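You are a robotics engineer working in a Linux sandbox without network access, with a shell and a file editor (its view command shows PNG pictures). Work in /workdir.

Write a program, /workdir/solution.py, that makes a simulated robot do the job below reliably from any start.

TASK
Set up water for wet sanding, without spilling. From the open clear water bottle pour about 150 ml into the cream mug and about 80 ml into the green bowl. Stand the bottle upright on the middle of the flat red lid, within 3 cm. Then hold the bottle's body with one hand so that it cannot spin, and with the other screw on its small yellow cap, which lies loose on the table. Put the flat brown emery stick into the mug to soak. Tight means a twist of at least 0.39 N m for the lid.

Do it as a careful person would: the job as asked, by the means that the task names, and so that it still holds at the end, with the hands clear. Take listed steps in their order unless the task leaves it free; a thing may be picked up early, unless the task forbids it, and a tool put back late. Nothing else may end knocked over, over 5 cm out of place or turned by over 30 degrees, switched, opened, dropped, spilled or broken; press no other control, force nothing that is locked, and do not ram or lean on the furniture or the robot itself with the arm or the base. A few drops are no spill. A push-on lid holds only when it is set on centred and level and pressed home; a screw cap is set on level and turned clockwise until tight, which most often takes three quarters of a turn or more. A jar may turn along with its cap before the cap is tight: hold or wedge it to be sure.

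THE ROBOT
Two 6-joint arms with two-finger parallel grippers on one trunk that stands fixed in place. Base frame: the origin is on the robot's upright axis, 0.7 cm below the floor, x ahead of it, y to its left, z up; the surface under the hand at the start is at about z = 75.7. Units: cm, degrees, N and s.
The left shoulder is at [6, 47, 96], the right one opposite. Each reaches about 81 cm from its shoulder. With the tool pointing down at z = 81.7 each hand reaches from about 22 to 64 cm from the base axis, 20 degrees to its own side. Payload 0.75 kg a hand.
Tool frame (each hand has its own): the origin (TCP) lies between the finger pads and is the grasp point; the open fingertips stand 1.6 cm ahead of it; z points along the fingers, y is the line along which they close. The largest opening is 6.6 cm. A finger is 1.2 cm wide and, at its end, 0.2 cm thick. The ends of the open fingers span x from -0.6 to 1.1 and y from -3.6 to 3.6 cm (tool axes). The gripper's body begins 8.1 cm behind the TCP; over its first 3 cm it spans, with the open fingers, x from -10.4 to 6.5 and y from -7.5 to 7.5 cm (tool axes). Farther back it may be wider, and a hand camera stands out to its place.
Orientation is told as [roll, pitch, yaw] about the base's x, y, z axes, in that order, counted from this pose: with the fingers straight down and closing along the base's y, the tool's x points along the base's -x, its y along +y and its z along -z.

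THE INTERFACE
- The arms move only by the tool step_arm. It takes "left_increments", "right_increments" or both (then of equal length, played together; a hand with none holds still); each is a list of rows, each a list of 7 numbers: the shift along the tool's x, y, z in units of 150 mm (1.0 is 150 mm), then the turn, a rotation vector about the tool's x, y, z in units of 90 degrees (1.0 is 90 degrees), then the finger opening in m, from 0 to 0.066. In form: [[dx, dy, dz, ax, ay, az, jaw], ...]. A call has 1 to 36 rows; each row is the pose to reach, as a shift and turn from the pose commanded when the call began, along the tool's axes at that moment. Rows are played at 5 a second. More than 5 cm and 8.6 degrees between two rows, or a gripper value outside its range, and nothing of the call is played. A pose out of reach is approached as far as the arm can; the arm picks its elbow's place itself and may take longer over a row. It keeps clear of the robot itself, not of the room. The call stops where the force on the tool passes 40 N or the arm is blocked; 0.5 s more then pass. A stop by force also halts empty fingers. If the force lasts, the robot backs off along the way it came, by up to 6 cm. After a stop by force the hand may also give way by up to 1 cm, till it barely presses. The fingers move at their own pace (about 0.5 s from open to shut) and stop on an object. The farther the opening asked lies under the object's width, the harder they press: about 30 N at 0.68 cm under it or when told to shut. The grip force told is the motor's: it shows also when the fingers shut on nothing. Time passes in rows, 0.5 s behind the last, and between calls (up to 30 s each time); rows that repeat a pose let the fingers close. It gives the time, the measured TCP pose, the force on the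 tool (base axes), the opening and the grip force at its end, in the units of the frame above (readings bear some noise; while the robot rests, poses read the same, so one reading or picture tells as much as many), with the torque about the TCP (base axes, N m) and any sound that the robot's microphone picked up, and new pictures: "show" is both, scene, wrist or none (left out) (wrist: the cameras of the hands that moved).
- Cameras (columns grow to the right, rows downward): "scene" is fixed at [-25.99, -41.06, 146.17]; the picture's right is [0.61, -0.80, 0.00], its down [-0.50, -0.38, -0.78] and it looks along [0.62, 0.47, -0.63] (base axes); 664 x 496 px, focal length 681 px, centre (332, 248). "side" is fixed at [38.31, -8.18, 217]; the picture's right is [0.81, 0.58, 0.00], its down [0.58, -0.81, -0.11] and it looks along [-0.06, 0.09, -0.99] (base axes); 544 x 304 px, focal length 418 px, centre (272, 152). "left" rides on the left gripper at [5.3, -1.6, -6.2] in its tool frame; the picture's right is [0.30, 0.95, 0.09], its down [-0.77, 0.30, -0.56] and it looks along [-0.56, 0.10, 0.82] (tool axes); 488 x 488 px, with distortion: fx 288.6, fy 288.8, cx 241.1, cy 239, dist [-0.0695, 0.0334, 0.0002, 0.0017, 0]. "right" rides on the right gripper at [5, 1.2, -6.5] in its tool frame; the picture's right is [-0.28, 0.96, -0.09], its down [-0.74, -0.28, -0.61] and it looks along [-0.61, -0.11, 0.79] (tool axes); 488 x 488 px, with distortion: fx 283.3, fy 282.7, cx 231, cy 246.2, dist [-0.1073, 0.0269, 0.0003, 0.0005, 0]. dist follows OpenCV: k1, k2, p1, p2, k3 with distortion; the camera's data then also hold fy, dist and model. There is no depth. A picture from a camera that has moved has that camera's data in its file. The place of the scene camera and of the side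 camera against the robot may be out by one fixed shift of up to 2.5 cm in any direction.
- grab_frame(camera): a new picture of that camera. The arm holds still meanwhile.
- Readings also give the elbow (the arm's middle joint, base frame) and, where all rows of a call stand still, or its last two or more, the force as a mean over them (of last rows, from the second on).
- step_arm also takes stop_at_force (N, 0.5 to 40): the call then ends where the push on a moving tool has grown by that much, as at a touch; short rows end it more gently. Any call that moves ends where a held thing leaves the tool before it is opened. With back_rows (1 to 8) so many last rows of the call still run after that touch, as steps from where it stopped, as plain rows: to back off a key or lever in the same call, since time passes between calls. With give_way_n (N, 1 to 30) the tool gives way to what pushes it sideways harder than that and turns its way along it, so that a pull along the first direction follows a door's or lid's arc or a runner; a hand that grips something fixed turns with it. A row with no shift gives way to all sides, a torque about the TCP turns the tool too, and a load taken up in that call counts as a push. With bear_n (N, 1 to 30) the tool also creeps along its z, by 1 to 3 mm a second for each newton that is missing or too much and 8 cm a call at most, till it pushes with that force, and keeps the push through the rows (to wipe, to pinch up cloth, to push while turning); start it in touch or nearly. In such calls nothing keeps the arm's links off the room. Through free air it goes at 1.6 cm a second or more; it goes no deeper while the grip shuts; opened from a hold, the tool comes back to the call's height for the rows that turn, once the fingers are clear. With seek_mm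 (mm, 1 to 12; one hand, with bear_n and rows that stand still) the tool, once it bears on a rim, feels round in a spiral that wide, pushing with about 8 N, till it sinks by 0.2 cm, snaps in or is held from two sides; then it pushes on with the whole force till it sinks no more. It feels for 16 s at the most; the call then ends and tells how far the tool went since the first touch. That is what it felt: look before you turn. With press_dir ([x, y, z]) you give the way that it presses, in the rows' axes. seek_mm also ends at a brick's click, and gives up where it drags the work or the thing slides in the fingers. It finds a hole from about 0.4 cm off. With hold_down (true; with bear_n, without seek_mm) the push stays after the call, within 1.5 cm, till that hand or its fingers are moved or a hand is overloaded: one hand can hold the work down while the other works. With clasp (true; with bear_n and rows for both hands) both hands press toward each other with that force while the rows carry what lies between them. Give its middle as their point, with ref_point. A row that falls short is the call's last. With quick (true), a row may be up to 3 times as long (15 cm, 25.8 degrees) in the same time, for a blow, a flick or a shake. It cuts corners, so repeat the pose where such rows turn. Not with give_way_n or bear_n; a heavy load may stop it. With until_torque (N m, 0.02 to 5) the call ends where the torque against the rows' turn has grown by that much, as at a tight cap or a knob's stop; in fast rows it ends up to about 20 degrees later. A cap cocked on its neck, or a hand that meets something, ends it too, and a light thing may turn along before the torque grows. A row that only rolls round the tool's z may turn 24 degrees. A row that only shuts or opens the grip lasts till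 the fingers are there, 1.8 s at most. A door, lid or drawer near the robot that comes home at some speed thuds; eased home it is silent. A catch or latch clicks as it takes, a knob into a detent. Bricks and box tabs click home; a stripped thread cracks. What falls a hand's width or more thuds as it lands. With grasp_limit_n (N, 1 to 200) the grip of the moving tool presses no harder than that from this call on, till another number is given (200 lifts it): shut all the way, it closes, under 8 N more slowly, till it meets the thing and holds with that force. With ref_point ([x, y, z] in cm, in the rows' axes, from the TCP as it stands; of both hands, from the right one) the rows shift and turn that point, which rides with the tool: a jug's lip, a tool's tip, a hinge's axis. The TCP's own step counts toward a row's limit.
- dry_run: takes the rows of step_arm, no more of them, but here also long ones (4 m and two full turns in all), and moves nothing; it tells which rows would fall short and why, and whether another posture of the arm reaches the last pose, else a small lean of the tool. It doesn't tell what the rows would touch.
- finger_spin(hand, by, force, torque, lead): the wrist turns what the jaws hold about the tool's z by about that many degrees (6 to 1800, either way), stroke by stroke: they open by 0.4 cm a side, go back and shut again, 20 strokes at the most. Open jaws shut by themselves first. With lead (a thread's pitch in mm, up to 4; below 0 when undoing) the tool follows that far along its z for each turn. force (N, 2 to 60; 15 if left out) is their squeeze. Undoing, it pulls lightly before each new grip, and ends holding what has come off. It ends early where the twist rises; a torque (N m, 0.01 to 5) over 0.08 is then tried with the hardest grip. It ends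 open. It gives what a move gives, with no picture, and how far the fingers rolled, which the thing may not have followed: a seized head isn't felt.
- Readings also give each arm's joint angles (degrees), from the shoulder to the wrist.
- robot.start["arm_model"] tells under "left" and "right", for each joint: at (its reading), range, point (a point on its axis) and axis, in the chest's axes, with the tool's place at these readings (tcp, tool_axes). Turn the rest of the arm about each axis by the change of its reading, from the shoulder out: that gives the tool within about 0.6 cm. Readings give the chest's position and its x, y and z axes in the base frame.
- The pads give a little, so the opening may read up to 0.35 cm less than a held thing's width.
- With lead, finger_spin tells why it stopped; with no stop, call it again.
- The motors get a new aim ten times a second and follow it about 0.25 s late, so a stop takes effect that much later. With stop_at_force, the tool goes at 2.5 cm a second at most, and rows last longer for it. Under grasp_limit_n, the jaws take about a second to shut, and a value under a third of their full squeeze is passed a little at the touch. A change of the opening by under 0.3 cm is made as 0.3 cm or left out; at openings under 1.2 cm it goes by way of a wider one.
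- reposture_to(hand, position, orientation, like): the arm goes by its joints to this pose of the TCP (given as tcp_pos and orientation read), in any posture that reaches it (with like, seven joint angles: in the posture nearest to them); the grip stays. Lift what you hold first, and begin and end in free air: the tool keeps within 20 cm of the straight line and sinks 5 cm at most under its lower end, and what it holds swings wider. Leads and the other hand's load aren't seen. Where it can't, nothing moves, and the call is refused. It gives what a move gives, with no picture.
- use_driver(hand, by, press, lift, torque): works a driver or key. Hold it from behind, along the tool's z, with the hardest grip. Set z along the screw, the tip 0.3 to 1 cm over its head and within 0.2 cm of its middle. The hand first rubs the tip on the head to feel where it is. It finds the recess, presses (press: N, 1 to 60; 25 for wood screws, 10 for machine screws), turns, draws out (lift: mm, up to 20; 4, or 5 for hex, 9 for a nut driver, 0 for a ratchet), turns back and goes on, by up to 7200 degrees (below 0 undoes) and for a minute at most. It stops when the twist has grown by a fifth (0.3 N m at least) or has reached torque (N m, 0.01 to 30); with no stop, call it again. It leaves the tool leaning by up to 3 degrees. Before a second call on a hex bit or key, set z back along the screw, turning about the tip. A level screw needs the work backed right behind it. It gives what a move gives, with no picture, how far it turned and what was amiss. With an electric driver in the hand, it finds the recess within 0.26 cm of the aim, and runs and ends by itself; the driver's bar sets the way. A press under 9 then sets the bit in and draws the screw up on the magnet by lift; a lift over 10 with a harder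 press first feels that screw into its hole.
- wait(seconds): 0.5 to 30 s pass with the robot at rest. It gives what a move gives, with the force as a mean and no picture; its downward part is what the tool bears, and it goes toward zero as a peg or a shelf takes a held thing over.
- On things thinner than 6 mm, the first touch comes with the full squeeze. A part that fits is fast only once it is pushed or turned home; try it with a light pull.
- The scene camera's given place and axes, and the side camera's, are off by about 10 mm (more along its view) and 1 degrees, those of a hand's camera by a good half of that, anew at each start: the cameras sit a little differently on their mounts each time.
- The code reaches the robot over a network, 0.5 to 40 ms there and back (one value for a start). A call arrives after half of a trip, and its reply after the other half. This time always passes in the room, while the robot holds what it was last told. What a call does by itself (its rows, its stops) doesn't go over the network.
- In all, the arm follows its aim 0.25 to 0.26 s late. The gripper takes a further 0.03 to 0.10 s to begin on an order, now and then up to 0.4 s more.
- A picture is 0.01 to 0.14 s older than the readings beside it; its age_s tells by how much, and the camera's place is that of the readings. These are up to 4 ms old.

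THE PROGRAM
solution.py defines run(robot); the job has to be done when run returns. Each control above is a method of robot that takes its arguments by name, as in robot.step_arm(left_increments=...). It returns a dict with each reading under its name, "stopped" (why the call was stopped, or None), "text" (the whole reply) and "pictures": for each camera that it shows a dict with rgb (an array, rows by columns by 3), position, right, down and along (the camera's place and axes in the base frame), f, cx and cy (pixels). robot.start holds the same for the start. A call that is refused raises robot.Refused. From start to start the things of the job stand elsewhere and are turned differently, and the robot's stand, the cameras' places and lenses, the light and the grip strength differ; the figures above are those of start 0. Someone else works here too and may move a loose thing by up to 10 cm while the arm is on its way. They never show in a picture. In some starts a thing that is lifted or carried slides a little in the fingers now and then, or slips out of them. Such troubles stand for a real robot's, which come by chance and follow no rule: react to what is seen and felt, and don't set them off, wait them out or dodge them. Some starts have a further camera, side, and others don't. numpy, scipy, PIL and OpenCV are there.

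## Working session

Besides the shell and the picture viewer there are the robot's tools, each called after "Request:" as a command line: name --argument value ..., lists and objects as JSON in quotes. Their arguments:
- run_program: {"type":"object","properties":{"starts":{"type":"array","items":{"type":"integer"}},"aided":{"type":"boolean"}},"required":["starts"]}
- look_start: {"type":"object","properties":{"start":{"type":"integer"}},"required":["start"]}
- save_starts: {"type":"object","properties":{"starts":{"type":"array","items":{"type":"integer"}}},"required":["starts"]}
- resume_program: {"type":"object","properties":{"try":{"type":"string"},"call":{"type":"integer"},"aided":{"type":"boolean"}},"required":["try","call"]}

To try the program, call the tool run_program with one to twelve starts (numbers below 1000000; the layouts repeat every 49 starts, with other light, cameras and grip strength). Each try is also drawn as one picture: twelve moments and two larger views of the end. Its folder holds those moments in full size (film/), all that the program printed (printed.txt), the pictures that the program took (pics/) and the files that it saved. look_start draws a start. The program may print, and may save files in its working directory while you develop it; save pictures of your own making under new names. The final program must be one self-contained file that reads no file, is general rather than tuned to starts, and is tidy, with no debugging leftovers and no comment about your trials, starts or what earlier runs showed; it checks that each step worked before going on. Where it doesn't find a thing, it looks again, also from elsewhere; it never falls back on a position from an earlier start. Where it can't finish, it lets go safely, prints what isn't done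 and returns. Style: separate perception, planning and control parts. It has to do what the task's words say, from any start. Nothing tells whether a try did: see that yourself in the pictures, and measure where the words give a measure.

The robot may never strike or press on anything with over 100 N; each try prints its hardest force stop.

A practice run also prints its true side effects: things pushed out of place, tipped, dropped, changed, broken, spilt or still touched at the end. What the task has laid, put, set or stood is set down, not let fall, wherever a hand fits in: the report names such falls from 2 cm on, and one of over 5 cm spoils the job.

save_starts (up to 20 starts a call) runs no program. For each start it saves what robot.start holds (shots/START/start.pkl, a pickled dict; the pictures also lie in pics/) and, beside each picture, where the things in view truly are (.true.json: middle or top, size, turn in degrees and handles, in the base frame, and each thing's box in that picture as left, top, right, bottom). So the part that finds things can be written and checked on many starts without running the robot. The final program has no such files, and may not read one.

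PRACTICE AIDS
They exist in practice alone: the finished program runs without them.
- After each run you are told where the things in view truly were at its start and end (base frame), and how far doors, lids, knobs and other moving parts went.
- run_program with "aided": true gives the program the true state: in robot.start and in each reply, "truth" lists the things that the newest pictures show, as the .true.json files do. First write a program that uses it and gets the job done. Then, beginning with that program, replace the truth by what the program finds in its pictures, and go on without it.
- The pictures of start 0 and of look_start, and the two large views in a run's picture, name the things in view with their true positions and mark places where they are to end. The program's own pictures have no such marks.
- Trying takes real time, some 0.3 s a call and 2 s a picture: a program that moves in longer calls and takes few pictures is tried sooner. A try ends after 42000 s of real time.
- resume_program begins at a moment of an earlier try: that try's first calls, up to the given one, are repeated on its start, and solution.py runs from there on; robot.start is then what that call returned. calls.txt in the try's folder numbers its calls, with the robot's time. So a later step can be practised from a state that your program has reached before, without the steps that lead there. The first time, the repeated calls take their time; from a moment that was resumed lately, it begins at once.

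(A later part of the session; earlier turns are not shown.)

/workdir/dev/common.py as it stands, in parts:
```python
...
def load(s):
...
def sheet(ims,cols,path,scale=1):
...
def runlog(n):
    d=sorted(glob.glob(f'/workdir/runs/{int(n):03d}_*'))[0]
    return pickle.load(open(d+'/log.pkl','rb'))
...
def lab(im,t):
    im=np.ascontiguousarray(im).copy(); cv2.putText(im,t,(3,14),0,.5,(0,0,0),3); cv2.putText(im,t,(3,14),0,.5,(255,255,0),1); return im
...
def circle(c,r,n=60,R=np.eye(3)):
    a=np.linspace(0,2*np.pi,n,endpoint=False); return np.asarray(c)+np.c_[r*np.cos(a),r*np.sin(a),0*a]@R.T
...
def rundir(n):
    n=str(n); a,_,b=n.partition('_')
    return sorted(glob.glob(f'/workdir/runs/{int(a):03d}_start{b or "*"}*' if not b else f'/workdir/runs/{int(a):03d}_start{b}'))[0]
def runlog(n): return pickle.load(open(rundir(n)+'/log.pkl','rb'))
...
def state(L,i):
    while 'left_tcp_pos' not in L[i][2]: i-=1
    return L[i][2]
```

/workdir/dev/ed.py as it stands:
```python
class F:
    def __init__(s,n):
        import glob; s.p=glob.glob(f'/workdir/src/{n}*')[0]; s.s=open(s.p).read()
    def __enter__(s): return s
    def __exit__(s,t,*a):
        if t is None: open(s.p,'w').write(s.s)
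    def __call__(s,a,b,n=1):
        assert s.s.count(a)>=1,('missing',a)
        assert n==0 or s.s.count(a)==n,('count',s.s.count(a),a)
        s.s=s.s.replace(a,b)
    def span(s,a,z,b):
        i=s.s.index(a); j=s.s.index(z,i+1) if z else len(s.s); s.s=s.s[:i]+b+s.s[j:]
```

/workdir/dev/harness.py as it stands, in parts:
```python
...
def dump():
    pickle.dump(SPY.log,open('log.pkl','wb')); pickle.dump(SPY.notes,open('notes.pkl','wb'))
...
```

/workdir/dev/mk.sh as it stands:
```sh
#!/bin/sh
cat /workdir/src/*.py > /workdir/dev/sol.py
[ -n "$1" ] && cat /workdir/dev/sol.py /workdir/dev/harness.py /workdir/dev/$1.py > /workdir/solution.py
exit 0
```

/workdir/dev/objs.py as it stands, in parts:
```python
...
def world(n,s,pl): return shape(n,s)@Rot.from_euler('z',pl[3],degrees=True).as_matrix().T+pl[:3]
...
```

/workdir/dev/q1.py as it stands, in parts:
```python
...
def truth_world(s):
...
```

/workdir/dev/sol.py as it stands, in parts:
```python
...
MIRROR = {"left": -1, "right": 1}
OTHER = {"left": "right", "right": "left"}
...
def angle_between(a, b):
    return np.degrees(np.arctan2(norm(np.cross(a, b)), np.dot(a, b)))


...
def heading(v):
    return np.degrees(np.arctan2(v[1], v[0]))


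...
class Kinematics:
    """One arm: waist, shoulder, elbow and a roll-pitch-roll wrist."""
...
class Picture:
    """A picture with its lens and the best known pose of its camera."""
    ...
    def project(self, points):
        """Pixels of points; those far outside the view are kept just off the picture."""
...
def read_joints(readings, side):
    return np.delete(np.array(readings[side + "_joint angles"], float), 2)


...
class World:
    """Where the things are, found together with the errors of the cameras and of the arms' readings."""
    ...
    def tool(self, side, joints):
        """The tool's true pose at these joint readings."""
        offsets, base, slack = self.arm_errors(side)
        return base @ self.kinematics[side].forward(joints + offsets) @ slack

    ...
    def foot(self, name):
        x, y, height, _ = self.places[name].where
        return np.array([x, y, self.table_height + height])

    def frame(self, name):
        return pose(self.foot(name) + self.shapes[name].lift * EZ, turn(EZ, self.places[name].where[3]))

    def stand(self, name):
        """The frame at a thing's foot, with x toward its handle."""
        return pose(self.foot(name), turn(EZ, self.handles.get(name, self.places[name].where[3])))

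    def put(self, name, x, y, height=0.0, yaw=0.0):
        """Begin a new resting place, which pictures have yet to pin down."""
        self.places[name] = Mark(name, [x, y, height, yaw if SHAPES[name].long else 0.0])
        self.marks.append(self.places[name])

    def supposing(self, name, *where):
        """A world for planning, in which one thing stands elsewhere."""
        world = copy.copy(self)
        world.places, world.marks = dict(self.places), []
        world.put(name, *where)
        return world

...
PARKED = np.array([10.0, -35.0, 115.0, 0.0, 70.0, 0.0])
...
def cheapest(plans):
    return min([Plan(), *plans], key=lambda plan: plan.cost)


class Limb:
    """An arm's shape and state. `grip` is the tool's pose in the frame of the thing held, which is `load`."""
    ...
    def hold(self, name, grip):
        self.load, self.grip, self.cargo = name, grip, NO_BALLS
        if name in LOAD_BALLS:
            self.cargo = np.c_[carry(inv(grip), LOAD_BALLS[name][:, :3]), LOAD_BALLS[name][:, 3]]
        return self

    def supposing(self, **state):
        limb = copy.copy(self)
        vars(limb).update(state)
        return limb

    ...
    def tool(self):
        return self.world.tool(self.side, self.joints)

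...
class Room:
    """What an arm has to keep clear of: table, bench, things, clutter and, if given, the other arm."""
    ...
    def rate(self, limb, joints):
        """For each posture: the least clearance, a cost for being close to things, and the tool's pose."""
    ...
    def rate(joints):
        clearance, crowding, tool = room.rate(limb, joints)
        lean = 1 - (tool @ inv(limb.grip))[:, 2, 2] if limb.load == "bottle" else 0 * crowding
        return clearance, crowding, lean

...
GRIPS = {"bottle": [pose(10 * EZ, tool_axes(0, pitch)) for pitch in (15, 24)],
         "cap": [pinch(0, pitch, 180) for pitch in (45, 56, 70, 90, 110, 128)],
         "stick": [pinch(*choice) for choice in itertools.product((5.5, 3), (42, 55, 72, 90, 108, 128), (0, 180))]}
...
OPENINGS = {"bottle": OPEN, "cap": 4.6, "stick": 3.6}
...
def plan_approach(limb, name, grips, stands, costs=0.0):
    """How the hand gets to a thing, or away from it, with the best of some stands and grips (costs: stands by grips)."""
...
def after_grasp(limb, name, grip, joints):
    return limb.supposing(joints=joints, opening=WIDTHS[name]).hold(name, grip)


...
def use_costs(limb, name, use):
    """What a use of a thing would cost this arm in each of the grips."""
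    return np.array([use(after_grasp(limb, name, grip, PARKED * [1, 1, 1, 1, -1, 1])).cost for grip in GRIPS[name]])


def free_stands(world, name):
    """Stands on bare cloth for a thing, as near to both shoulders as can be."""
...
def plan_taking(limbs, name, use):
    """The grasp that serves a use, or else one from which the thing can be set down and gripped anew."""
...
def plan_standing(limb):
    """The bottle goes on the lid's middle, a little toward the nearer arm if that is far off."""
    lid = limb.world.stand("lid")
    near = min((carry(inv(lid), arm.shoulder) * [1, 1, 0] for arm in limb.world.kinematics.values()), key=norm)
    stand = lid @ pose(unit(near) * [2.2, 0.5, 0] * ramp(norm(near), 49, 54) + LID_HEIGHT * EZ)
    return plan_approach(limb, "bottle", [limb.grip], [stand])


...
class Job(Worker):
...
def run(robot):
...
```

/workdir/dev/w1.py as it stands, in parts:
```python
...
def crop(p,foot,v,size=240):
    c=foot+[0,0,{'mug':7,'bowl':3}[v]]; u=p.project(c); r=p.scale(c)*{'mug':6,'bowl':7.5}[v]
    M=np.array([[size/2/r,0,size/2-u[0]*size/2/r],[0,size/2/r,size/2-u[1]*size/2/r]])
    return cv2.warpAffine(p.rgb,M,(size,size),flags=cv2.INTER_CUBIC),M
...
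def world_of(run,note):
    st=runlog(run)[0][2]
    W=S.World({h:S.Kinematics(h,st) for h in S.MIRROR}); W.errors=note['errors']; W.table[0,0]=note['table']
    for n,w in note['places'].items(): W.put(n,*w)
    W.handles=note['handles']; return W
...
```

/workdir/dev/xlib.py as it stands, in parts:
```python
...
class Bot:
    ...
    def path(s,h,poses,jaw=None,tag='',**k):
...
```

```bash
cd /workdir/runs; for n in 100 103 104 109 119 106 136 117; do echo "== $n"; grep -E " tip\(.*None|POURED" 019_start$n/printed.txt | sed 's/ :/ /g; s/\( 0\)\{4,\}/ 0../' | cut -c1-330; done; cat ../dev/common.py
```

```text
== 100
[131 t=157]   tip(left, ., .) -> None 0.. 21 0 0 0 10 31 20 32 33 36 62 60 67 73 76 92 99 106 117 129 131 139 146 145 146 156 cpu 2.5
[135 t=159]  pour(mug) -> None POURED 152 cpu 3.8
[202 t=243]   tip(right, ., .) -> None 0.. 62 85 
[210 t=252]   tip(right, ., .) -> None 71 68 68 74 
[276 t=289]   tip(right, ., .) -> None 67 68 65 70 73 68 73 71 71 71 71 74 71 67 70 65 74 71 70 73 70 68 70 70 68 73 71 73 70 70 70 82 79 cpu 1.2
[284 t=298]   tip(right, ., .) -> None 70 70 71 74 
[423 t=378]   tip(right, ., .) -> None 73 70 67 70 70 70 70 70 70 70 70 70 70 70 70 70 70 70 70 70 70 70 70 70 70 70 70 70 70 70 70 70 70 70 70 70 70 70 70 70 70 70 70 70 70 70 70 70 70 70 70 70 70 70 70 70 70 70 70 70 70 70 70 105 cpu 2.3
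[427 t=380]  pour(bowl) -> None POURED 105 cpu 3.4
== 103
[52 t=114]   tip(left, ., .) -> None 166 
[60 t=122]   tip(left, ., .) -> None 0 0 0 150 
[68 t=130]   tip(left, ., .) -> None 0 0 0 154 
[76 t=138]   tip(left, ., .) -> None 0 0 0 161 
[95 t=158]   tip(left, ., .) -> None 0 0 0 185 
[103 t=166]   tip(left, ., .) -> None 0 0 0 186 
[111 t=174]   tip(left, ., .) -> None 0 0 0 198 
[119 t=182]   tip(left, ., .) -> None 0 0 0 191 
[138 t=202]   tip(left, ., .) -> None 0 0 0 168 
[146 t=210]   tip(left, ., .) -> None 0 0 0 179 
[154 t=218]   tip(left, ., .) -> None 0 0 0 168 
== 104
== 109
[125 t=150]   tip(left, ., .) -> None 0.. 1 5 18 0 0 10 17 14 13 13 42 49 58 62 75 85 94 106 101 119 115 124 141 150 150 cpu 2.4
[129 t=152]  pour(mug) -> None POURED 150 cpu 3.9
[183 t=201]   tip(left, ., .) -> None 0.. 22 10 22 27 39 42 55 58 68 74 cpu 1.1
[187 t=203]  pour(bowl) -> None POURED 76 cpu 2.3
== 119
== 106
[127 t=156]   tip(left, ., .) -> None 0.. 8 4 0 0 10 12 9 8 18 25 36 40 54 64 76 75 85 93 101 123 127 124 132 131 140 149 162 cpu 2.5
[131 t=159]  pour(mug) -> None POURED 155 cpu 3.9
[201 t=249]   tip(right, ., .) -> None 0.. 30 23 34 35 46 53 61 68 cpu 1.1
[205 t=251]  pour(bowl) -> None POURED 76 cpu 3.0
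== 136
[132 t=159]   tip(left, ., .) -> None 0.. 138 139 144 153 cpu 2.1
[136 t=161]  pour(mug) -> None POURED 152 cpu 3.5
[184 t=204]   tip(left, ., .) -> None 0.. 22 23 28 31 46 46 49 58 68 62 73 
[188 t=206]  pour(bowl) -> None POURED 76 cpu 2.2
== 117
[134 t=162]   tip(left, ., .) -> None 0.. 117 116 126 126 126 126 134 147 147 147 cpu 2.4
[138 t=164]  pour(mug) -> None POURED 154 cpu 3.8
[200 t=214]   tip(left, ., .) -> None 0.. 23 13 0 12 22 34 41 49 49 58 61 58 64 65 76 77 cpu 1.3
[204 t=216]  pour(bowl) -> None POURED 79 cpu 2.5
import pickle, json, glob, numpy as np, cv2
def load(s):
    st=pickle.load(open(f'/workdir/shots/{s}/start.pkl','rb'))
    tr={}
    other={}
    for f in glob.glob(f'/workdir/shots/{s}/pics/*.true.json'):
        for t in json.load(open(f))['things']:
            n=t['name']
            if n=='lid': n='cap' if t['size'][0]<6 else 'lid'
            n={'water bottle':'bottle','emery stick':'stick'}.get(n,n)
            if n=='bowl' and n in tr and tr[n]['centre'][0]<t['centre'][0]-3: continue
            if n in('cap','lid','bottle','stick','mug','bowl'): tr[n]=t
            else: other[(n,tuple(t['centre']))]=t
    return st,tr,list(other.values())
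def sheet(ims,cols,path,scale=1):
    h=max(i.shape[0] for i in ims); w=max(i.shape[1] for i in ims)
    rows=(len(ims)+cols-1)//cols
    S=np.zeros((rows*h,cols*w,3),np.uint8)
    for k,i in enumerate(ims):
        if i.ndim==2: i=np.dstack([i]*3)
        S[k//cols*h:k//cols*h+i.shape[0],k%cols*w:k%cols*w+i.shape[1]]=i
    if scale!=1: S=cv2.resize(S,None,fx=scale,fy=scale,interpolation=cv2.INTER_AREA if scale<1 else cv2.INTER_CUBIC)
    cv2.imwrite(path,S[:,:,::-1])
def runlog(n):
    d=sorted(glob.glob(f'/workdir/runs/{int(n):03d}_*'))[0]
    return pickle.load(open(d+'/log.pkl','rb'))
def pics(L,cams=None,tags=None):
    out=[]
    for i,(n,k,o) in enumerate(L):
        for c,p in (o.get('pictures') or {}).items():
            if (cams is None or c in cams) and (tags is None or k.get('tag') in tags or i in tags): out.append((i,k.get('tag'),c,p))
    return out
def lab(im,t):
    im=np.ascontiguousarray(im).copy(); cv2.putText(im,t,(3,14),0,.5,(0,0,0),3); cv2.putText(im,t,(3,14),0,.5,(255,255,0),1); return im
def truth(o):
    T={}
    for t in o.get('truth') or []:
        n=t['name']
        if n=='lid': n='cap' if t['size'][0]<6 else 'lid'
        T[{'water bottle':'bottle','emery stick':'stick'}.get(n,n)]=t
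    return T
from scipy.spatial.transform import Rotation as Rot
from scipy.optimize import least_squares
np.set_printoptions(suppress=True,precision=2,linewidth=200)
class Cam:
    def __init__(s,p):
        s.p=np.array(p['position'],float); s.R=Rot.from_matrix(np.array([p['right'],p['down'],p['along']]).T).as_matrix()
        s.f=np.array([p['f'],p.get('fy',p['f'])]); s.c=np.array([p['cx'],p['cy']]); s.d=np.array(p.get('dist',np.zeros(5)),float); s.rgb=p['rgb']
    def moved(s,x):
        import copy; c=copy.copy(s); c.p=s.p+x[:3]; c.R=Rot.from_rotvec(x[3:6],degrees=True).as_matrix()@s.R; return c
    def proj(s,P):
        Q=(np.asarray(P,float)-s.p)@s.R; x=Q[...,0]/Q[...,2]; y=Q[...,1]/Q[...,2]; r=x*x+y*y; k1,k2,p1,p2,k3=s.d
        g=1+k1*r+k2*r*r+k3*r**3
        return np.stack([x*g+2*p1*x*y+p2*(r+2*x*x),y*g+p1*(r+2*y*y)+2*p2*x*y],-1)*s.f+s.c
    def ray(s,uv):
        K=np.array([[s.f[0],0,s.c[0]],[0,s.f[1],s.c[1]],[0,0,1]])
        n=cv2.undistortPoints(np.asarray(uv,float).reshape(-1,1,2),K,s.d).reshape(-1,2)
        d=np.c_[n,np.ones(len(n))]@s.R.T; return d/np.linalg.norm(d,axis=1)[:,None]
def corners(t):
    c=np.array(t['centre']); c[2]=np.mean(t['foot_top_z']); S=np.array([[a,b,d] for a in(-1,1) for b in(-1,1) for d in (-1,1)])*np.array(t['size'])/2
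    return c+S@Rot.from_euler('z',t['yaw'],degrees=True).as_matrix().T
def circle(c,r,n=60,R=np.eye(3)):
    a=np.linspace(0,2*np.pi,n,endpoint=False); return np.asarray(c)+np.c_[r*np.cos(a),r*np.sin(a),0*a]@R.T
def truecam(s,c):
    st=pickle.load(open(f'/workdir/shots/{s}/start.pkl','rb')); C=Cam(st['pictures'][c]); H,W=C.rgb.shape[:2]
    T=[t for t in json.load(open(f'/workdir/shots/{s}/pics/000_{c}.true.json'))['things'] if 'box' in t and t.get('tilt')==0]
    def res(x):
        r=[]
        for t in T:
            u=C.moved(x).proj(corners(t)); b=np.r_[u.min(0),u.max(0)]; B=np.array(t['box'])
            ok=(B>0)&(B<np.array([W,H,W,H])-1); r+=list((b-B)[ok])
        return np.r_[r,x*0.1]
    f=least_squares(res,np.zeros(6),loss='soft_l1')
    return C,f.x,np.sqrt(np.mean(f.fun**2)),len(f.fun)-6
def mugc(t):
    a=np.radians(t['yaw']); return np.array(t['centre'][:2])-1.9*np.array([np.cos(a),np.sin(a)])
def rrect(a,b,r,n=12):
    P=[]
    for k,(sx,sy) in enumerate([(1,1),(-1,1),(-1,-1),(1,-1)]):
        t=np.linspace(0,np.pi/2,n)+k*np.pi/2; P.append(np.c_[sx*(a-r)+r*np.cos(t),sy*(b-r)+r*np.sin(t),0*t])
    return np.vstack(P)
def curves(t):
    n=t['name']; c=np.array(t['centre']); z0,z1=t['foot_top_z']; R=Rot.from_euler('z',t['yaw'],degrees=True).as_matrix()
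    at=lambda z:np.array([c[0],c[1],z])
    if n=='water bottle': return [circle(at(z0),2.8),circle(at(z0+6.5),3.2),circle(at(z0+12.3),3.2),circle(at(z0+19.6),1.6),circle(at(z1),1.3)]
    if n=='mug':
        m=mugc(t); return [circle([*m,z0],3.8),circle([*m,z1],3.9),np.array([at(z0+5.5)+R@[5.8,.5,0],at(z0+5.5)+R@[5.8,-.5,0]])]
    if n=='bowl': return [circle(at(z1),6.2),circle(at(z0),3.5)]
    if n=='lid' and t['size'][0]<6: return [circle(at(z0),1.6),circle(at(z1),1.6)]
    if n=='lid': return [at(z)+rrect(8.5,4.9,2.5)@R.T for z in (z0,z1)]
    if n=='emery stick': return [at(z)+rrect(8,.9,.01)@R.T for z in (z0,z1)]
    return [corners0(t)]
corners0=corners
def corners(t):
    P=np.vstack(curves(t)); lo,hi=P.min(0),P.max(0)
    return np.array([[a,b,d] for a in(lo[0],hi[0]) for b in(lo[1],hi[1]) for d in (lo[2],hi[2])])
def draw(im,C,cs,col=(0,255,255),k=1,closed=True):
    for P in cs:
        if ((P-C.p)@C.R[:,2]).min()<1: continue
        u=(C.proj(P)+0.5)*k-0.5
        if np.abs(u).max()<5000: cv2.polylines(im,[np.round(u*16).astype(np.int32)],closed,col,1,cv2.LINE_AA,4)
    return im
def up(im,k): return cv2.resize(im,None,fx=k,fy=k,interpolation=cv2.INTER_CUBIC)
def rundir(n):
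    n=str(n); a,_,b=n.partition('_')
    return sorted(glob.glob(f'/workdir/runs/{int(a):03d}_start{b or "*"}*' if not b else f'/workdir/runs/{int(a):03d}_start{b}'))[0]
def runlog(n): return pickle.load(open(rundir(n)+'/log.pkl','rb'))
from xlib import rpy2R
def toolcam(o,h,p=None):
    C=Cam(p or o['pictures'][h]); R=rpy2R(o[h+'_orientation']); t=np.array(o[h+'_tcp_pos'])
    C.p=R.T@(C.p-t); C.R=R.T@C.R; return C
def state(L,i):
    while 'left_tcp_pos' not in L[i][2]: i-=1
    return L[i][2]
```

```bash
cd /workdir/dev; cat > w7.py <<'EOF'
from w1 import *
inv=np.linalg.inv
def attempts(r):
    L=runlog(r); N=dict(pickle.load(open(rundir(r)+'/notes.pkl','rb'))); out=[]
    for i,(n,k,o) in enumerate(L):
        if n=='grab_frame' and k['tag'].split('/tip')[0] in('pour:mug','pour:bowl'):
            j=max(x for x in N if x<i); note=N[j]; h=k['camera']; v=k['tag'].split('/')[0][5:]
            def pic(i):
                p=S.Picture(h,L[i][2]['pictures'][h],state(L,i),note['cloths'][h]); p.frame=note['frames'][h]; p.i=i; p.clock=state(L,i)['clock']
                o=S.OTHER[h]; p.q=S.read_joints(state(L,i),o); p.B=W.tool(o,p.q)@inv(note['grips'][o][1]); p.tilt=S.angle_between(p.B[:3,2],S.EZ); return p
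            if not out or out[-1]['j']!=j:
                W=world_of(r,note); out.append(dict(r=r,j=j,v=v,W=W,foot=W.foot(v),note=note,P=[pic(j)]))
            out[-1]['P'].append(pic(i))
    return out
RUNS=['18_58','18_64','18_95','18_51']+[f'19_{n}' for n in(100,103,104,106,109,117,119,136)]
def allatt(runs=None,fresh=False):
    import os
    out=[]
    for r in runs or RUNS:
        f=f'/tmp/att_{r}.pkl'
        if fresh or not os.path.exists(f): pickle.dump(attempts(r),open(f,'wb'))
        out+=pickle.load(open(f,'rb'))
    return out
def view(a):
    p=a['P'][0]; d=p.frame[:3,3]-a['foot']-[0,0,{'mug':9.5,'bowl':4.2}[a['v']]]; B=a['P'][-5:][0].B
    return f"d{np.linalg.norm(d):.0f} el{np.degrees(np.arcsin(d[2]/np.linalg.norm(d))):.0f} az{(S.heading(-B[:3,2])-S.heading(d)+180)%360-180:.0f}"
EOF
python3 - <<EOF
from w7 import *
A=allatt()
for a in A: print(a['r'],a['v'],len(a['P']),view(a),'maxtilt %.0f'%max(p.tilt for p in a['P']),end=' | ')
ims=[]
for r in('19_103','19_104','19_119'):
    for a in [a for a in A if a['r']==r][:3]:
        for k in (0,-1): ims.append(lab(crop(a['P'][k],a['foot'],a['v'])[0],f"{r} {a['P'][k].i} {a['P'][k].tilt:.0f}"))
a=[a for a in A if a['r']=='19_100'][1]
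ims+=[lab(crop(p,a['foot'],'bowl')[0],f'{p.i} {p.tilt:.0f}') for p in a['P'] if p.i in(a['j'],185,193,197,201,205)]
sheet(ims,6,'/tmp/a.png')
EOF
```

```text
18_58 bowl 40 d22 el56 az-180 maxtilt 88 | 18_58 mug 29 d22 el51 az110 maxtilt 96 | 18_64 mug 90 d22 el56 az-140 maxtilt 92 | 18_64 bowl 30 d22 el57 az-160 maxtilt 99 | 18_95 bowl 38 d22 el56 az-150 maxtilt 89 | 18_95 mug 28 d26 el56 az119 maxtilt 95 | 18_51 bowl 38 d31 el50 az-160 maxtilt 88 | 18_51 mug 29 d26 el56 az-139 maxtilt 94 | 19_100 mug 44 d26 el50 az-70 maxtilt 88 | 19_100 bowl 62 d37 el50 az20 maxtilt 91 | 19_100 bowl 65 d37 el50 az20 maxtilt 92 | 19_103 mug 17 d37 el50 az30 maxtilt 67 | 19_103 mug 17 d37 el50 az30 maxtilt 67 | 19_103 mug 37 d37 el50 az30 maxtilt 81 | 19_103 mug 16 d37 el50 az30 maxtilt 79 | 19_103 mug 28 d37 el50 az30 maxtilt 82 | 19_104 mug 2 d37 el56 az40 maxtilt 68 | 19_104 mug 16 d37 el56 az40 maxtilt 79 | 19_104 mug 2 d31 el56 az30 maxtilt 74 | 19_104 mug 6 d37 el56 az41 maxtilt 77 | 19_104 mug 12 d37 el56 az40 maxtilt 80 | 19_106 mug 42 d22 el57 az110 maxtilt 87 | 19_106 bowl 23 d22 el57 az-170 maxtilt 91 | 19_109 mug 42 d22 el56 az110 maxtilt 88 | 19_109 bowl 24 d22 el56 az-169 maxtilt 91 | 19_117 mug 46 d62 el44 az-120 maxtilt 89 | 19_117 bowl 28 d22 el56 az-160 maxtilt 93 | 19_119 mug 9 d31 el44 az-20 maxtilt 75 | 19_119 mug 2 d31 el44 az-20 maxtilt 67 | 19_119 mug 7 d31 el44 az-20 maxtilt 74 | 19_119 mug 2 d31 el44 az-21 maxtilt 67 | 19_119 mug 2 d31 el44 az-20 maxtilt 67 | 19_136 mug 44 d52 el38 az-150 maxtilt 90 | 19_136 bowl 21 d22 el51 az-180 maxtilt 92 | 
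```

View /tmp/a.png

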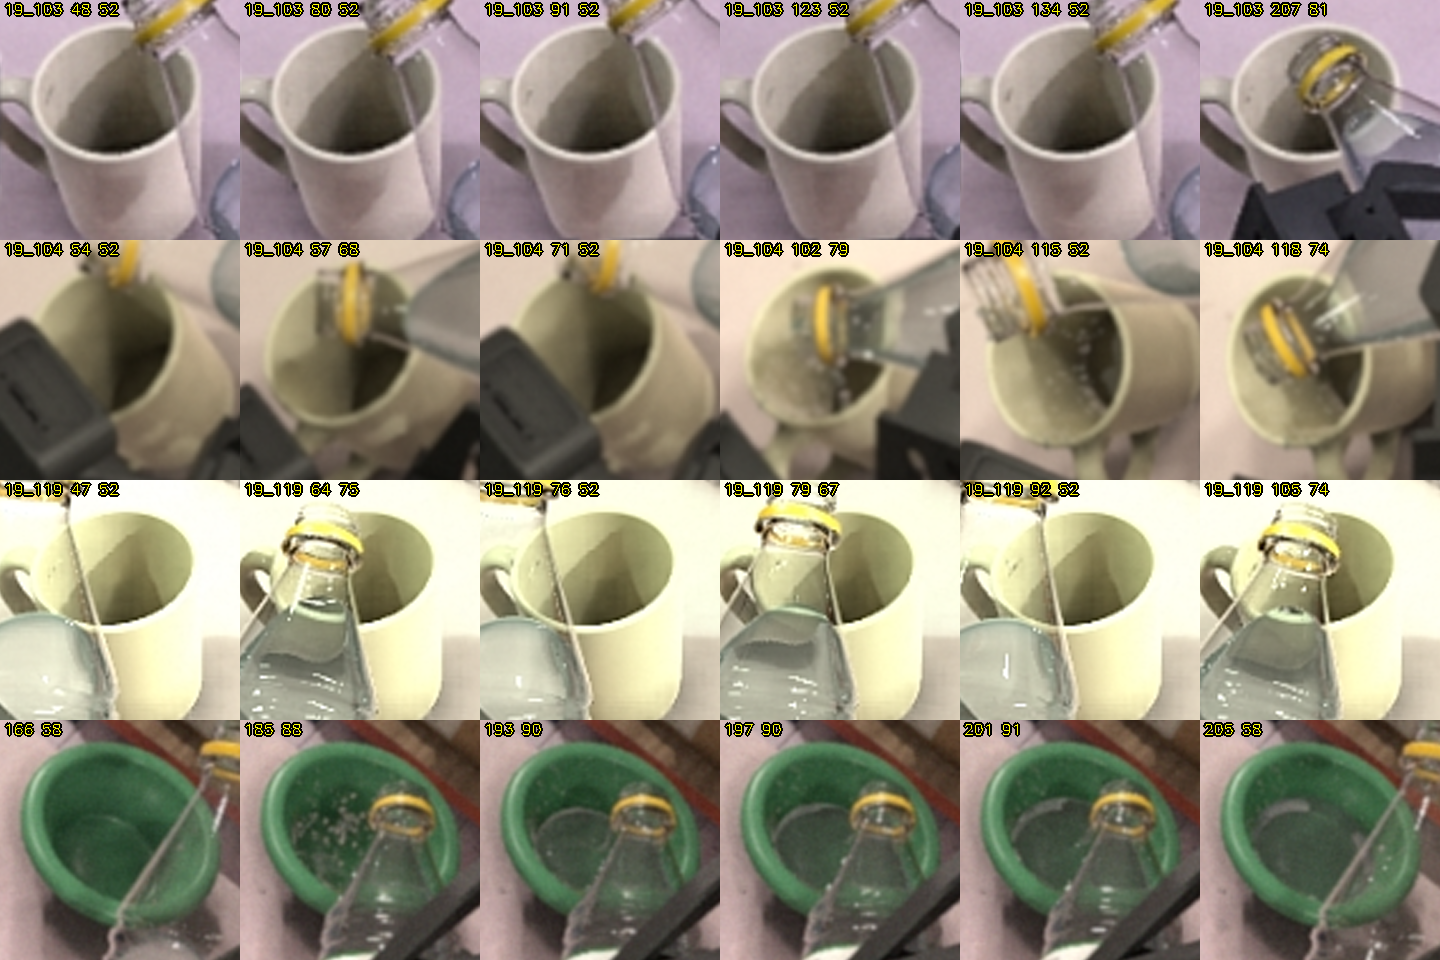

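```bash
cd /workdir/runs; grep -nE "make_room|stand_bottle\(\)" 019_start109/printed.txt | head; sed -n '/POURED 76/,/set_cap() RAISED/p' 019_start109/printed.txt | cut -c1-290 | head -24
```

```text
16:[26 t=68]  make_room()
62:[187 t=203]  stand_bottle()
[187 t=203]  pour(bowl) -> None POURED 76 cpu 2.3
[187 t=203]  stand_bottle()
[187 t=203]   bring(bottle, ., lid)
[187 t=203]    take(bottle, .)
[187 t=203]    take(bottle, .) -> (left,Plan(0.5 left #20 [ 63.  31. 119.  -3. -46.   0.]))  
[188 t=208]   r travel([ 10.  -35.  115.   93.1  26.8  53.8]) -> None dq=[ 0.9 -0.1 -0.2 -1.1 -0.5  0.7] q=[ 11. -35. 115.  92.  26.  54.] F=[3.9, -0.4, -6.4] jaw=6.6 0.0 
[189 t=212]   l travel([ 62.4  12.2 132.4  -3.4 -40.8   1.3]) -> None dq=[ 0.   0.5  0.   0.4  0.  -1.2] q=[ 62.  13. 132.  -3. -41.   0.] F=[7.4, -13.1, -11.5] jaw=5.58 17.8 
[192 t=212]    glance(left, lid) -> False lid [31.2 -0.3 75. ] sc9si8; bowl [48.6 -6.6 75.1] sc8si9; mug [30.9 23.  75.1] sc6si6; cap [30.7 11.3 75. ] sc9si8; bottle [43.2  8.7 75. ] ; stick [ 37.3 -18.7  75.1] sc9si10; slack [0. 0. 0. 0. 0. 0.] 
[192 t=212]    find(lid)
[193 t=217]    r travel([ 48.5  -0.3 126.1  53.8  30.9  90.7]) -> None dq=[-0.4 -0.3 -0.7 -0.7  0.4  0.3] q=[ 48.  -1. 125.  53.  31.  91.] F=[2.0, 0.1, 4.5] jaw=6.6 0.0 
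[196 t=217]    find(lid) -> None lid [31.2 -0.3 75. ] ri7sc8si9; bowl [48.6 -6.6 75. ] ; mug [30.9 23.  75.1] ; cap [30.7 11.3 75. ] ; bottle [43.2  8.7 75. ] ; stick [ 37.3 -18.7  75.1]  
[196 t=217]   bring(bottle, ., lid) -> (left,Plan(0.5 left #20 [ 63.  31. 119.  -3. -46.   0.]))  
[196 t=217]   set_down(left, Plan(0.5 left #20 [ 63.  31. 119.  -3. -46.   0.]))
[197 t=221]   r travel([ 10.  -35.  115.   53.1  31.3  91. ]) -> None dq=[ 0.6 -0.1  0.5 -1.7 -0.2  1.5] q=[ 11. -35. 116.  51.  31.  92.] F=[3.7, 0.6, -6.2] jaw=6.6 0.1 
[198 t=223]   l travel([ 62.8  19.9 119.   -3.3 -35.1   1.5]) -> None dq=[-0.1 -0.3  0.2 -0.4  0.4  0.4] q=[ 63.  20. 119.  -4. -35.   2.] F=[-6.5, 13.3, 2.9] jaw=5.58 18.0 
[199 t=225]   l line([30.8 -1.7 88.6]) -> None err=[-0.05 -0.19  0.02] [-0.2  0.3 -0.2] q=[ 63.  29. 119.  -3. -44.   0.] F=[-5.0, 10.6, 6.5] jaw=5.58 18.1 
[200 t=228]   l line([30.8 -1.7 86.6]) -> None err=[ 0.05 -0.32  0.89] [-1.2 -0.1  0.2] q=[ 63.  32. 119.  -2. -47.   0.] F=[-6.0, 9.1, 9.2] jaw=5.58 18.5 
[200 t=228]    let_go(left)
[201 t=230]    l set_jaw(6.60) -> None q=[ 63.  32. 119.  -2. -48.   0.] F=[-5.2, 7.3, 7.5] jaw=6.6 0.5 
[202 t=233]    l line([30.9 -1.9 94.4]) -> None err=[ 0.    0.04 -0.7 ] [0.4 0.3 0.1] q=[ 63.  21. 119.  -2. -37.   1.] F=[1.1, -1.4, -11.8] jaw=6.58 0.1 
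[203 t=235]    l line([28.3  3.5 94.3]) -> None err=[0.05 0.08 0.05] [ 0.2 -0.   0. ] q=[ 62.  13. 132.  -3. -42.   1.] F=[5.7, -13.1, -8.4] jaw=6.58 0.1 
[206 t=235]   glance(left, bottle) -> True lid [31.2 -0.3 75. ] ri7sc8si8; bowl [48.6 -6.6 75.1] sc8si9; mug [30.9 23.  75.1] sc6si6; cap [30.7 11.3 75. ] sc10si6; bottle [31.  -2.1 77.4] le7sc9si9; stick [ 37.3 -18.7  75.1] sc9si10; slack [ 0.02  0.05 -0.03 -0.05 -0.01 -0.03] 
[206 t=235]  set_cap()
[206 t=235]   bring(cap, ., bottle)
```

View /workdir/runs/019_start109/film.png

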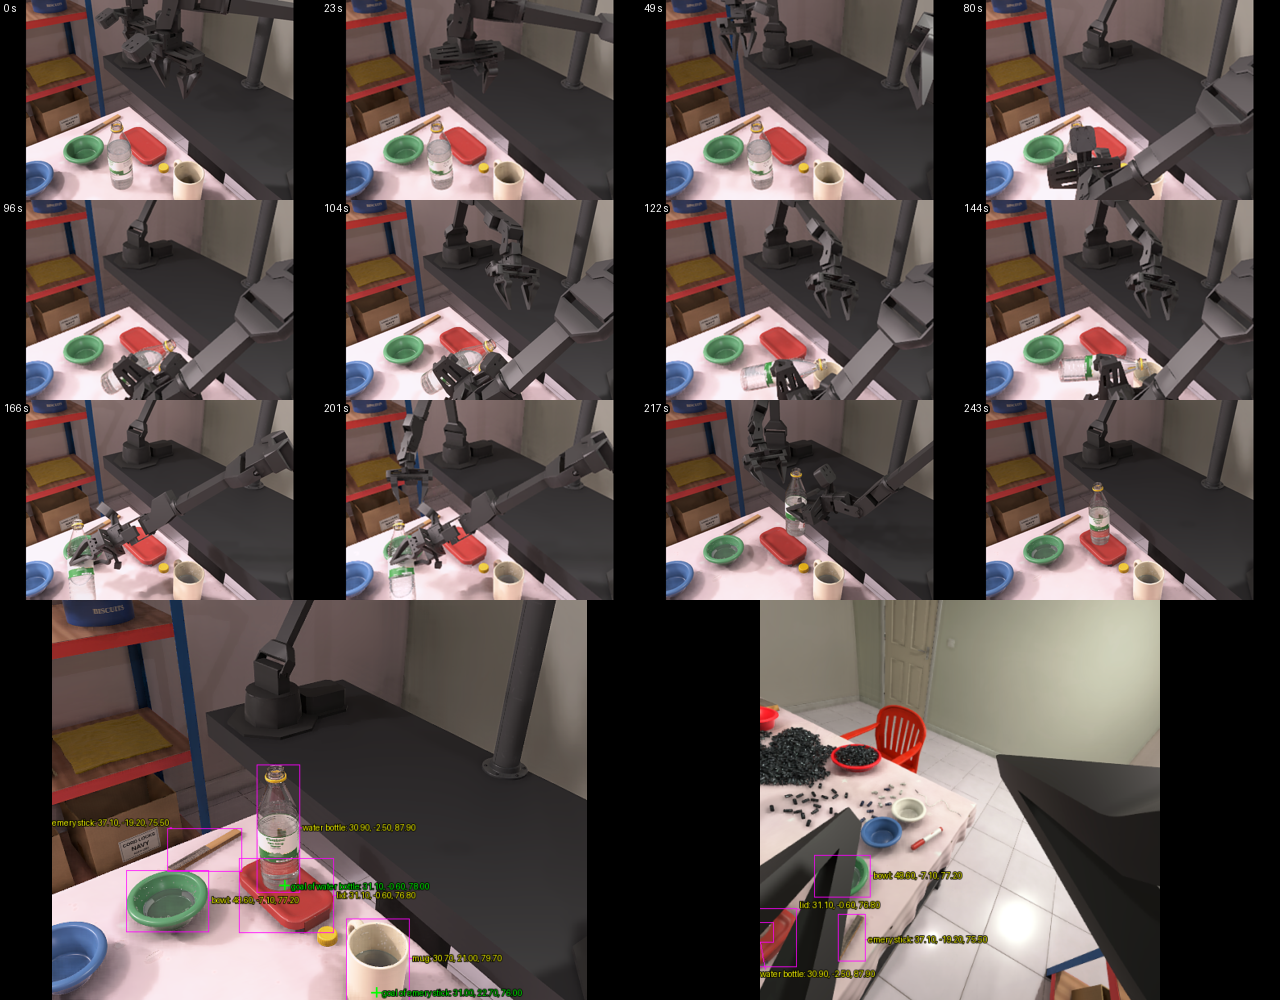

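```bash
cd /workdir/dev; cp sol.py sol019.py; cat > rp.py <<'EOF'
from common import *
import importlib,warnings; warnings.simplefilter('ignore')
class End(BaseException): pass
class Replay:
    class Refused(Exception): pass
    def __init__(s,r,upto): s.L=runlog(r); s.start=s.L[0][2]; s.i=0; s.upto=upto
    def __getattr__(s,name):
        def f(**k):
            s.i+=1
            if s.i>s.upto: raise End
            assert s.L[s.i][0]==name,(s.i,name); return s.L[s.i][2]
        return f
def replay(r,upto,mod):
    S=importlib.import_module(mod); J=[]; init=S.Job.__init__
    def grab(s,robot): init(s,robot); J.append(s)
    S.Job.__init__=grab
    try: S.run(Replay(r,upto))
    except End: pass
    S.Job.__init__=init; return J[0]
def port(j):
    "the same state under the present code"
    import sol as S
    W=S.World({h:S.Kinematics(h,j.link.robot.start) for h in S.MIRROR})
    for k in 'mounts cloths errors table handles free_spots clutter'.split(): setattr(W,k,getattr(j.world,k))
    for n,m in j.world.places.items(): W.put(n,*m.where)
    A={h:S.Limb(h,W).supposing(joints=a.joints,opening=a.opening).hold(a.load,a.grip) for h,a in j.arms.items()}
    for h in A: A[h].other=A[S.OTHER[h]]
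    return W,A
EOF
python3 - <<EOF
from rp import *
import sol as S
for upto in(26,206):
    W,A=port(replay('19_109',upto,'sol019'))
    if upto==26: W.put('bottle',*W.foot('lid')[:2],2.3)
    print(W.foot('cap'),W.foot('mug'),W.foot('bottle'),W.handles)
    for h,a in A.items():
        print(h,[round(S.plan_approach(a.supposing(load='cap'),'cap',[g],[W.stand('cap')]).cost,1) for g in S.GRIPS['cap']],S.use_costs(a,'cap',S.plan_capping))
    print(S.free_stands(W,'cap')[:,:2,3].tolist())
EOF
cat q1.py | head -30
```

```text
[30.63 11.29 75.03] [30.85 22.98 75.1 ] [31.12 -0.3  77.34] {'mug': np.float64(259.99999676121547), 'stick': np.float64(195.2745740664746)}
left [inf, inf, inf, np.float64(11.2), inf, inf] [0.76 0.59 0.93 6.69 4.53 7.11]
right [inf, inf, inf, inf, inf, inf] [0.87 0.69 0.97 5.98 4.48 7.13]
[[41.0, 2.0], [41.0, 6.0], [40.0, -2.0], [44.0, 4.0], [40.0, 10.0], [44.0, 8.0], [28.0, 12.0], [36.0, 13.0], [33.0, -14.0], [32.0, 12.0], [38.0, -12.0], [43.0, 12.0], [40.0, 14.0], [38.0, 17.0]]
Not done: set the cap on, screw the cap tight, leave the bottle on the lid's middle, put the stick into the mug (the cap could not be taken in a way that serves).
[30.67 11.32 75.04] [30.87 22.98 75.15] [30.98 -2.09 77.36] {'mug': np.float64(260.0000007444134), 'stick': np.float64(195.2745740664746)}
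left [inf, inf, inf, inf, inf, inf] [ 0.76  0.59  1.13 10.96  5.    7.12]
right [inf, inf, inf, inf, inf, inf] [0.86 0.68 0.93 4.15 4.34 7.12]
[[41.0, 2.0], [41.0, 6.0], [40.0, -2.0], [44.0, 4.0], [40.0, 10.0], [44.0, 8.0], [28.0, 12.0], [37.0, 13.0], [33.0, -14.0], [32.0, 12.0], [38.0, -12.0], [43.0, 12.0], [40.0, 15.0], [34.0, 15.0], [37.0, 17.0]]
# offline planning over all layouts from truth
import sys,time,warnings; warnings.simplefilter('ignore')
from common import load,mugc
from sol import *
def truth_world(s):
    st,tr,ot=load(s); W=World({h:Kinematics(h,st) for h in MIRROR})
    P=[W.develop(c,d,st) for c,d in st['pictures'].items()]
    W.table[:]=tr['bottle']['foot_top_z'][0]
    for n,t in tr.items():
        c=mugc(t) if n=='mug' else t['centre'][:2]; W.put(n,*c,0,t['yaw'])
    W.handles={'mug':tr['mug']['yaw'],'stick':tr['stick']['yaw']+180}
    W.map_table(P); W.clutter=[(np.full(GRID.shape[:2],50.),1.)]
    cells=np.dstack([GRID, np.full(GRID.shape[:2], W.table_height)]); among=np.zeros(GRID.shape[:2],np.uint8)
    cv2.fillConvexPoly(among,cv2.convexHull(np.array([(W.foot(n)[:2]-GRID[0,0])[::-1] for n in W.places],np.int32)),1); W.free_spots=cells[ndimage.distance_transform_edt(1-among)<3]
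    return W
def take(W,A,name,use,log):
    for _ in range(4):
        h=next((a for a in A.values() if a.load==name),None)
        if h:
            o=A[OTHER[h.side]]; d=use(h); p=Plan()
            if d.cost>min(use_costs(o,name,use))+5 or not d.side: p=relay(o,name,use)(h)
            if p.side:
                S=p.tools[2]@inv(h.grip); W.put(name,*S[:2,3],0,heading(S[:3,0])); h.hold(None,None); log.append('>')
                if name in W.handles: W.handles[name]=heading(S[:3,0])
            elif d.side: log.append(f'={h.side[0].upper()}{d.cost:.0f}e{d.joints[:,2].min():.0f} '); return h,d
            else: break
        else:
            p=cheapest(plan_grasp(a,name,use) for a in A.values())
            if not p.side: p=cheapest(plan_grasp(a,name,relay(A[OTHER[a.side]],name,use)) for a in A.values())
            if not p.side: break
```

```bash
cd /workdir/dev; sed -i '/^def take/,$d' q1.py; python3 - <<'EOF'
from ed import F
with F('50') as f:
    f('''        if "mug" in world.handles:
''','''        if "bottle" in set(world.places) - set(ignore):
            self.blocks += [(world.stand("bottle"), 0, 0, radius, height) for radius, height in BOTTLE_NECK]
        if "mug" in world.handles:
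''')
with F('05') as f:
    f('"bottle": (0, 0, 3.3, 22.0)','"bottle": (0, 0, 3.3, 15.5)')
    f('''CAP_SEAT = 20.7
''','''BOTTLE_NECK = [(2.7, 18.0), (1.8, 22.0)]
CAP_SEAT = 20.7
''')
EOF
sh mk.sh; cat > q2.py <<'EOF'
from q1 import *
import pickle,os
def TW(s):
    f=f'/tmp/tw{s}.pkl'
    if not os.path.exists(f): W=truth_world(s); W.newest={}; W.fingers=[]; pickle.dump(W,open(f,'wb'))
    W=pickle.load(open(f,'rb'))
    if 'cap' not in W.places: W.put('cap',40,-50)
    A={h:Limb(h,W) for h in MIRROR}
    for h in A: A[h].other=A[OTHER[h]]
    return W,A
def on_lid(W,A):
    p=cheapest(plan_standing(after_grasp(a,'bottle',GRIPS['bottle'][0],PARKED*[1,1,1,1,-1,1])) for a in A.values()); T=p.tools[2]@inv(GRIPS['bottle'][0]); W.put('bottle',*T[:2,3],2.3)
EOF
python3 - <<EOF
from q2 import *
for s in range(49):
    W,A=TW(s); on_lid(W,A); o=[]
    for n,u in(('cap',plan_capping),('stick',plan_soaking)):
        p=plan_taking(list(A.values()),n,u)
        o.append(f"{p.cost:.0f}c{Room(W,[n]).rate(A[p.side].supposing(opening=OPENINGS[n]),p.joints)[1].max():.1f}g{p.index}" if p.side else 'X')
    print(s,*o,end=' | ')
EOF
python3 - <<EOF
from common import *
L=runlog('19_109'); import sol as S
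N=dict(pickle.load(open(rundir('19_109')+'/notes.pkl','rb'))); ims=[]
for j,note in N.items():
    for c in note['frames']:
        I=[i for i in range(j-2,j+1) if L[i][1].get('camera')==c]
        if I and c in('left','scene') and 'glance:bottle' in L[j][1]['tag']:
            p=S.Picture(c,L[I[-1]][2]['pictures'][c],state(L,j)); p.frame=note['frames'][c]; w=note['places']['bottle']; im=p.rgb.copy()
            for r,h in((3.3,15.5),(2.7,18),(1.8,22)): cv2.polylines(im,[p.project(S.circle(r,h)+[w[0],w[1],w[2]+note['table']]).astype(np.int32)],True,(255,0,0))
            ims.append(im[:488,:520])
sheet(ims[:3],3,'/tmp/a.png')
EOF
```

```text
0 6c2.4g1 11c3.4g5 | 1 9c4.2g1 16c4.1g19 | 2 5c2.4g1 15c3.1g3 | 3 11c4.5g2 7c2.5g8 | 4 5c2.4g1 20c2.6g23 | 5 8c3.1g0 10c2.4g3 | 6 6c2.5g1 6c2.4g3 | 7 6c2.5g2 7c2.4g3 | 8 6c2.8g1 7c2.4g3 | 9 7c2.9g2 21c3.8g22 | 10 5c2.5g1 10c2.3g8 | 11 20c4.3g3 13c2.7g6 | 12 5c2.4g1 6c2.3g5 | 13 6c2.4g1 12c2.7g2 | 14 13c5.0g3 18c2.5g20 | 15 X 9c2.6g8 | 16 6c2.6g1 21c2.7g20 | 17 5c2.4g1 22c2.3g21 | 18 6c2.6g1 7c2.4g3 | 19 10c3.6g3 8c2.8g6 | 20 7c3.0g1 17c2.4g21 | 21 5c2.4g1 22c2.6g10 | 22 8c3.4g1 17c2.8g19 | 23 19c6.3g4 8c3.1g5 | 24 5c2.4g1 18c2.7g23 | 25 5c2.4g1 17c2.3g5 | 26 5c2.4g1 18c2.3g8 | 27 10c3.3g1 8c2.9g3 | 28 7c2.5g1 6c2.4g3 | 29 24c3.9g3 6c2.4g3 | 30 11c4.7g0 8c2.9g8 | 31 9c3.5g2 9c2.5g8 | 32 6c2.8g1 17c2.6g21 | 33 15c4.2g4 11c3.8g8 | 34 13c4.2g2 8c2.7g5 | 35 6c2.6g1 7c2.4g3 | 36 9c3.5g2 7c2.4g3 | 37 12c4.7g2 7c2.4g3 | 38 5c2.4g1 6c2.3g4 | 39 7c2.7g2 10c3.4g3 | 40 9c4.0g1 9c3.0g5 | 41 5c2.4g1 20c2.4g21 | 42 8c3.4g2 7c2.4g3 | 43 5c2.4g1 18c2.5g8 | 44 6c2.7g1 14c3.4g4 | 45 11c5.0g0 9c2.6g5 | 46 5c2.4g1 19c3.3g22 | 47 5c2.4g1 20c2.3g5 | 48 6c2.6g1 8c3.2g5 | 
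```

View /tmp/a.png

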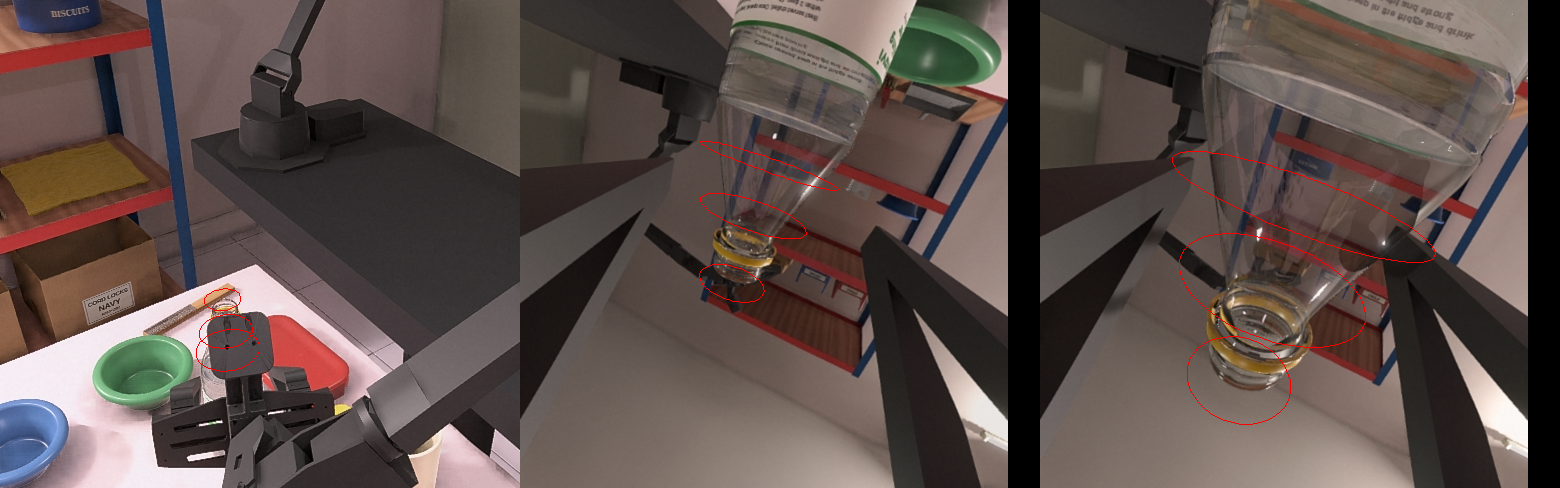

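```bash
cd /workdir/dev; cat ../src/10_geometry.py | sed -n '1,110p'
```

```text
# ---------------------------------------------------------------- geometry

EX, EY, EZ = np.eye(3)
TOOL_DOWN = np.diag([-1.0, 1.0, -1.0])
MIRROR = {"left": -1, "right": 1}
OTHER = {"left": "right", "right": "left"}


class Failed(Exception):
    """A step of the job could not be done."""


def unit(v):
    v = np.asarray(v, float)
    return v / np.maximum(norm(v, axis=-1, keepdims=True), 1e-12)


def turn(axis, degrees):
    """Rotation matrices about one axis, for one angle or an array of them."""
    x, y, z = unit(axis)
    k = np.array([[0, -z, y], [z, 0, -x], [-y, x, 0]])
    a = np.radians(degrees)[..., None, None]
    return np.eye(3) + np.sin(a) * k + (1 - np.cos(a)) * (k @ k)


def turn_by(vector):
    return Rotation.from_rotvec(vector, degrees=True).as_matrix()


def turn_of(matrix):
    return Rotation.from_matrix(matrix).as_rotvec(degrees=True)


def angle_between(a, b):
    return np.degrees(np.arctan2(norm(np.cross(a, b)), np.dot(a, b)))


def turn_onto(a, b):
    """The shortest rotation that takes direction a to direction b."""
    return turn(np.cross(a, b), angle_between(a, b))


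def heading(v):
    return np.degrees(np.arctan2(v[1], v[0]))


def pose(position=(0, 0, 0), axes=np.eye(3)):
    position, axes = np.asarray(position, float), np.asarray(axes, float)
    out = np.zeros(np.broadcast_shapes(position.shape[:-1], axes.shape[:-2]) + (4, 4))
    out[..., :3, :3], out[..., :3, 3], out[..., 3, 3] = axes, position, 1
    return out


def small_pose(x):
    """The pose given by a shift and a rotation vector."""
    return pose(x[..., :3], turn_by(x[..., 3:6]))


def small_vector(frame):
    return np.concatenate([frame[..., :3, 3], turn_of(frame[..., :3, :3])], axis=-1)


def shifted(frame, by):
    return pose(frame[..., :3, 3] + by, frame[..., :3, :3])


def carry(frame, points):
    """Points given in a frame (or in each of many), told in the frame's parent."""
    points = np.asarray(points, float)
    if points.ndim == 1:
        return frame[..., :3, :3] @ points + frame[..., :3, 3]
    return points @ np.swapaxes(frame[..., :3, :3], -1, -2) + frame[..., None, :3, 3]


def tool_axes(azimuth, pitch, roll=0.0):
    """Fingers toward an azimuth, pitched down; with no roll the hand camera is underneath."""
    return turn(EZ, azimuth) @ turn(EY, 90.0 + pitch) @ turn(EZ, roll)


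def spun(axis, degrees):
    return pose(axes=turn(axis, degrees))


def combinations(*choices):
    """One flat array for each list of choices, which together run through all their combinations."""
    return [grid.ravel() for grid in np.meshgrid(*choices, indexing="ij")]


def straight(a, b, step=2.0, step_degrees=5.0):
    """Poses on the straight way from a (left out) to b."""
    shift, spin = b[:3, 3] - a[:3, 3], turn_of(b[:3, :3] @ a[:3, :3].T)
    count = int(max(1, np.ceil(norm(shift) / step), np.ceil(norm(spin) / step_degrees)))
    t = np.arange(1, count + 1) / count
    return pose(a[:3, 3] + t[:, None] * shift, turn(spin, t * norm(spin)) @ a[:3, :3])


def through(frames, step=2.0, step_degrees=5.0):
    return np.concatenate([straight(a, b, step, step_degrees) for a, b in zip(frames, frames[1:])])


def circle(radius, height, count=48):
    a = np.linspace(0, 2 * np.pi, count, endpoint=False)
    return np.c_[radius * np.cos(a), radius * np.sin(a), np.full(count, height)]


def rounded_box(half_length, half_width, radius, height):
    ring = circle(radius, height) @ turn(EZ, 1.0)
    return ring + np.sign(ring) * [half_length - radius, half_width - radius, 0]
```

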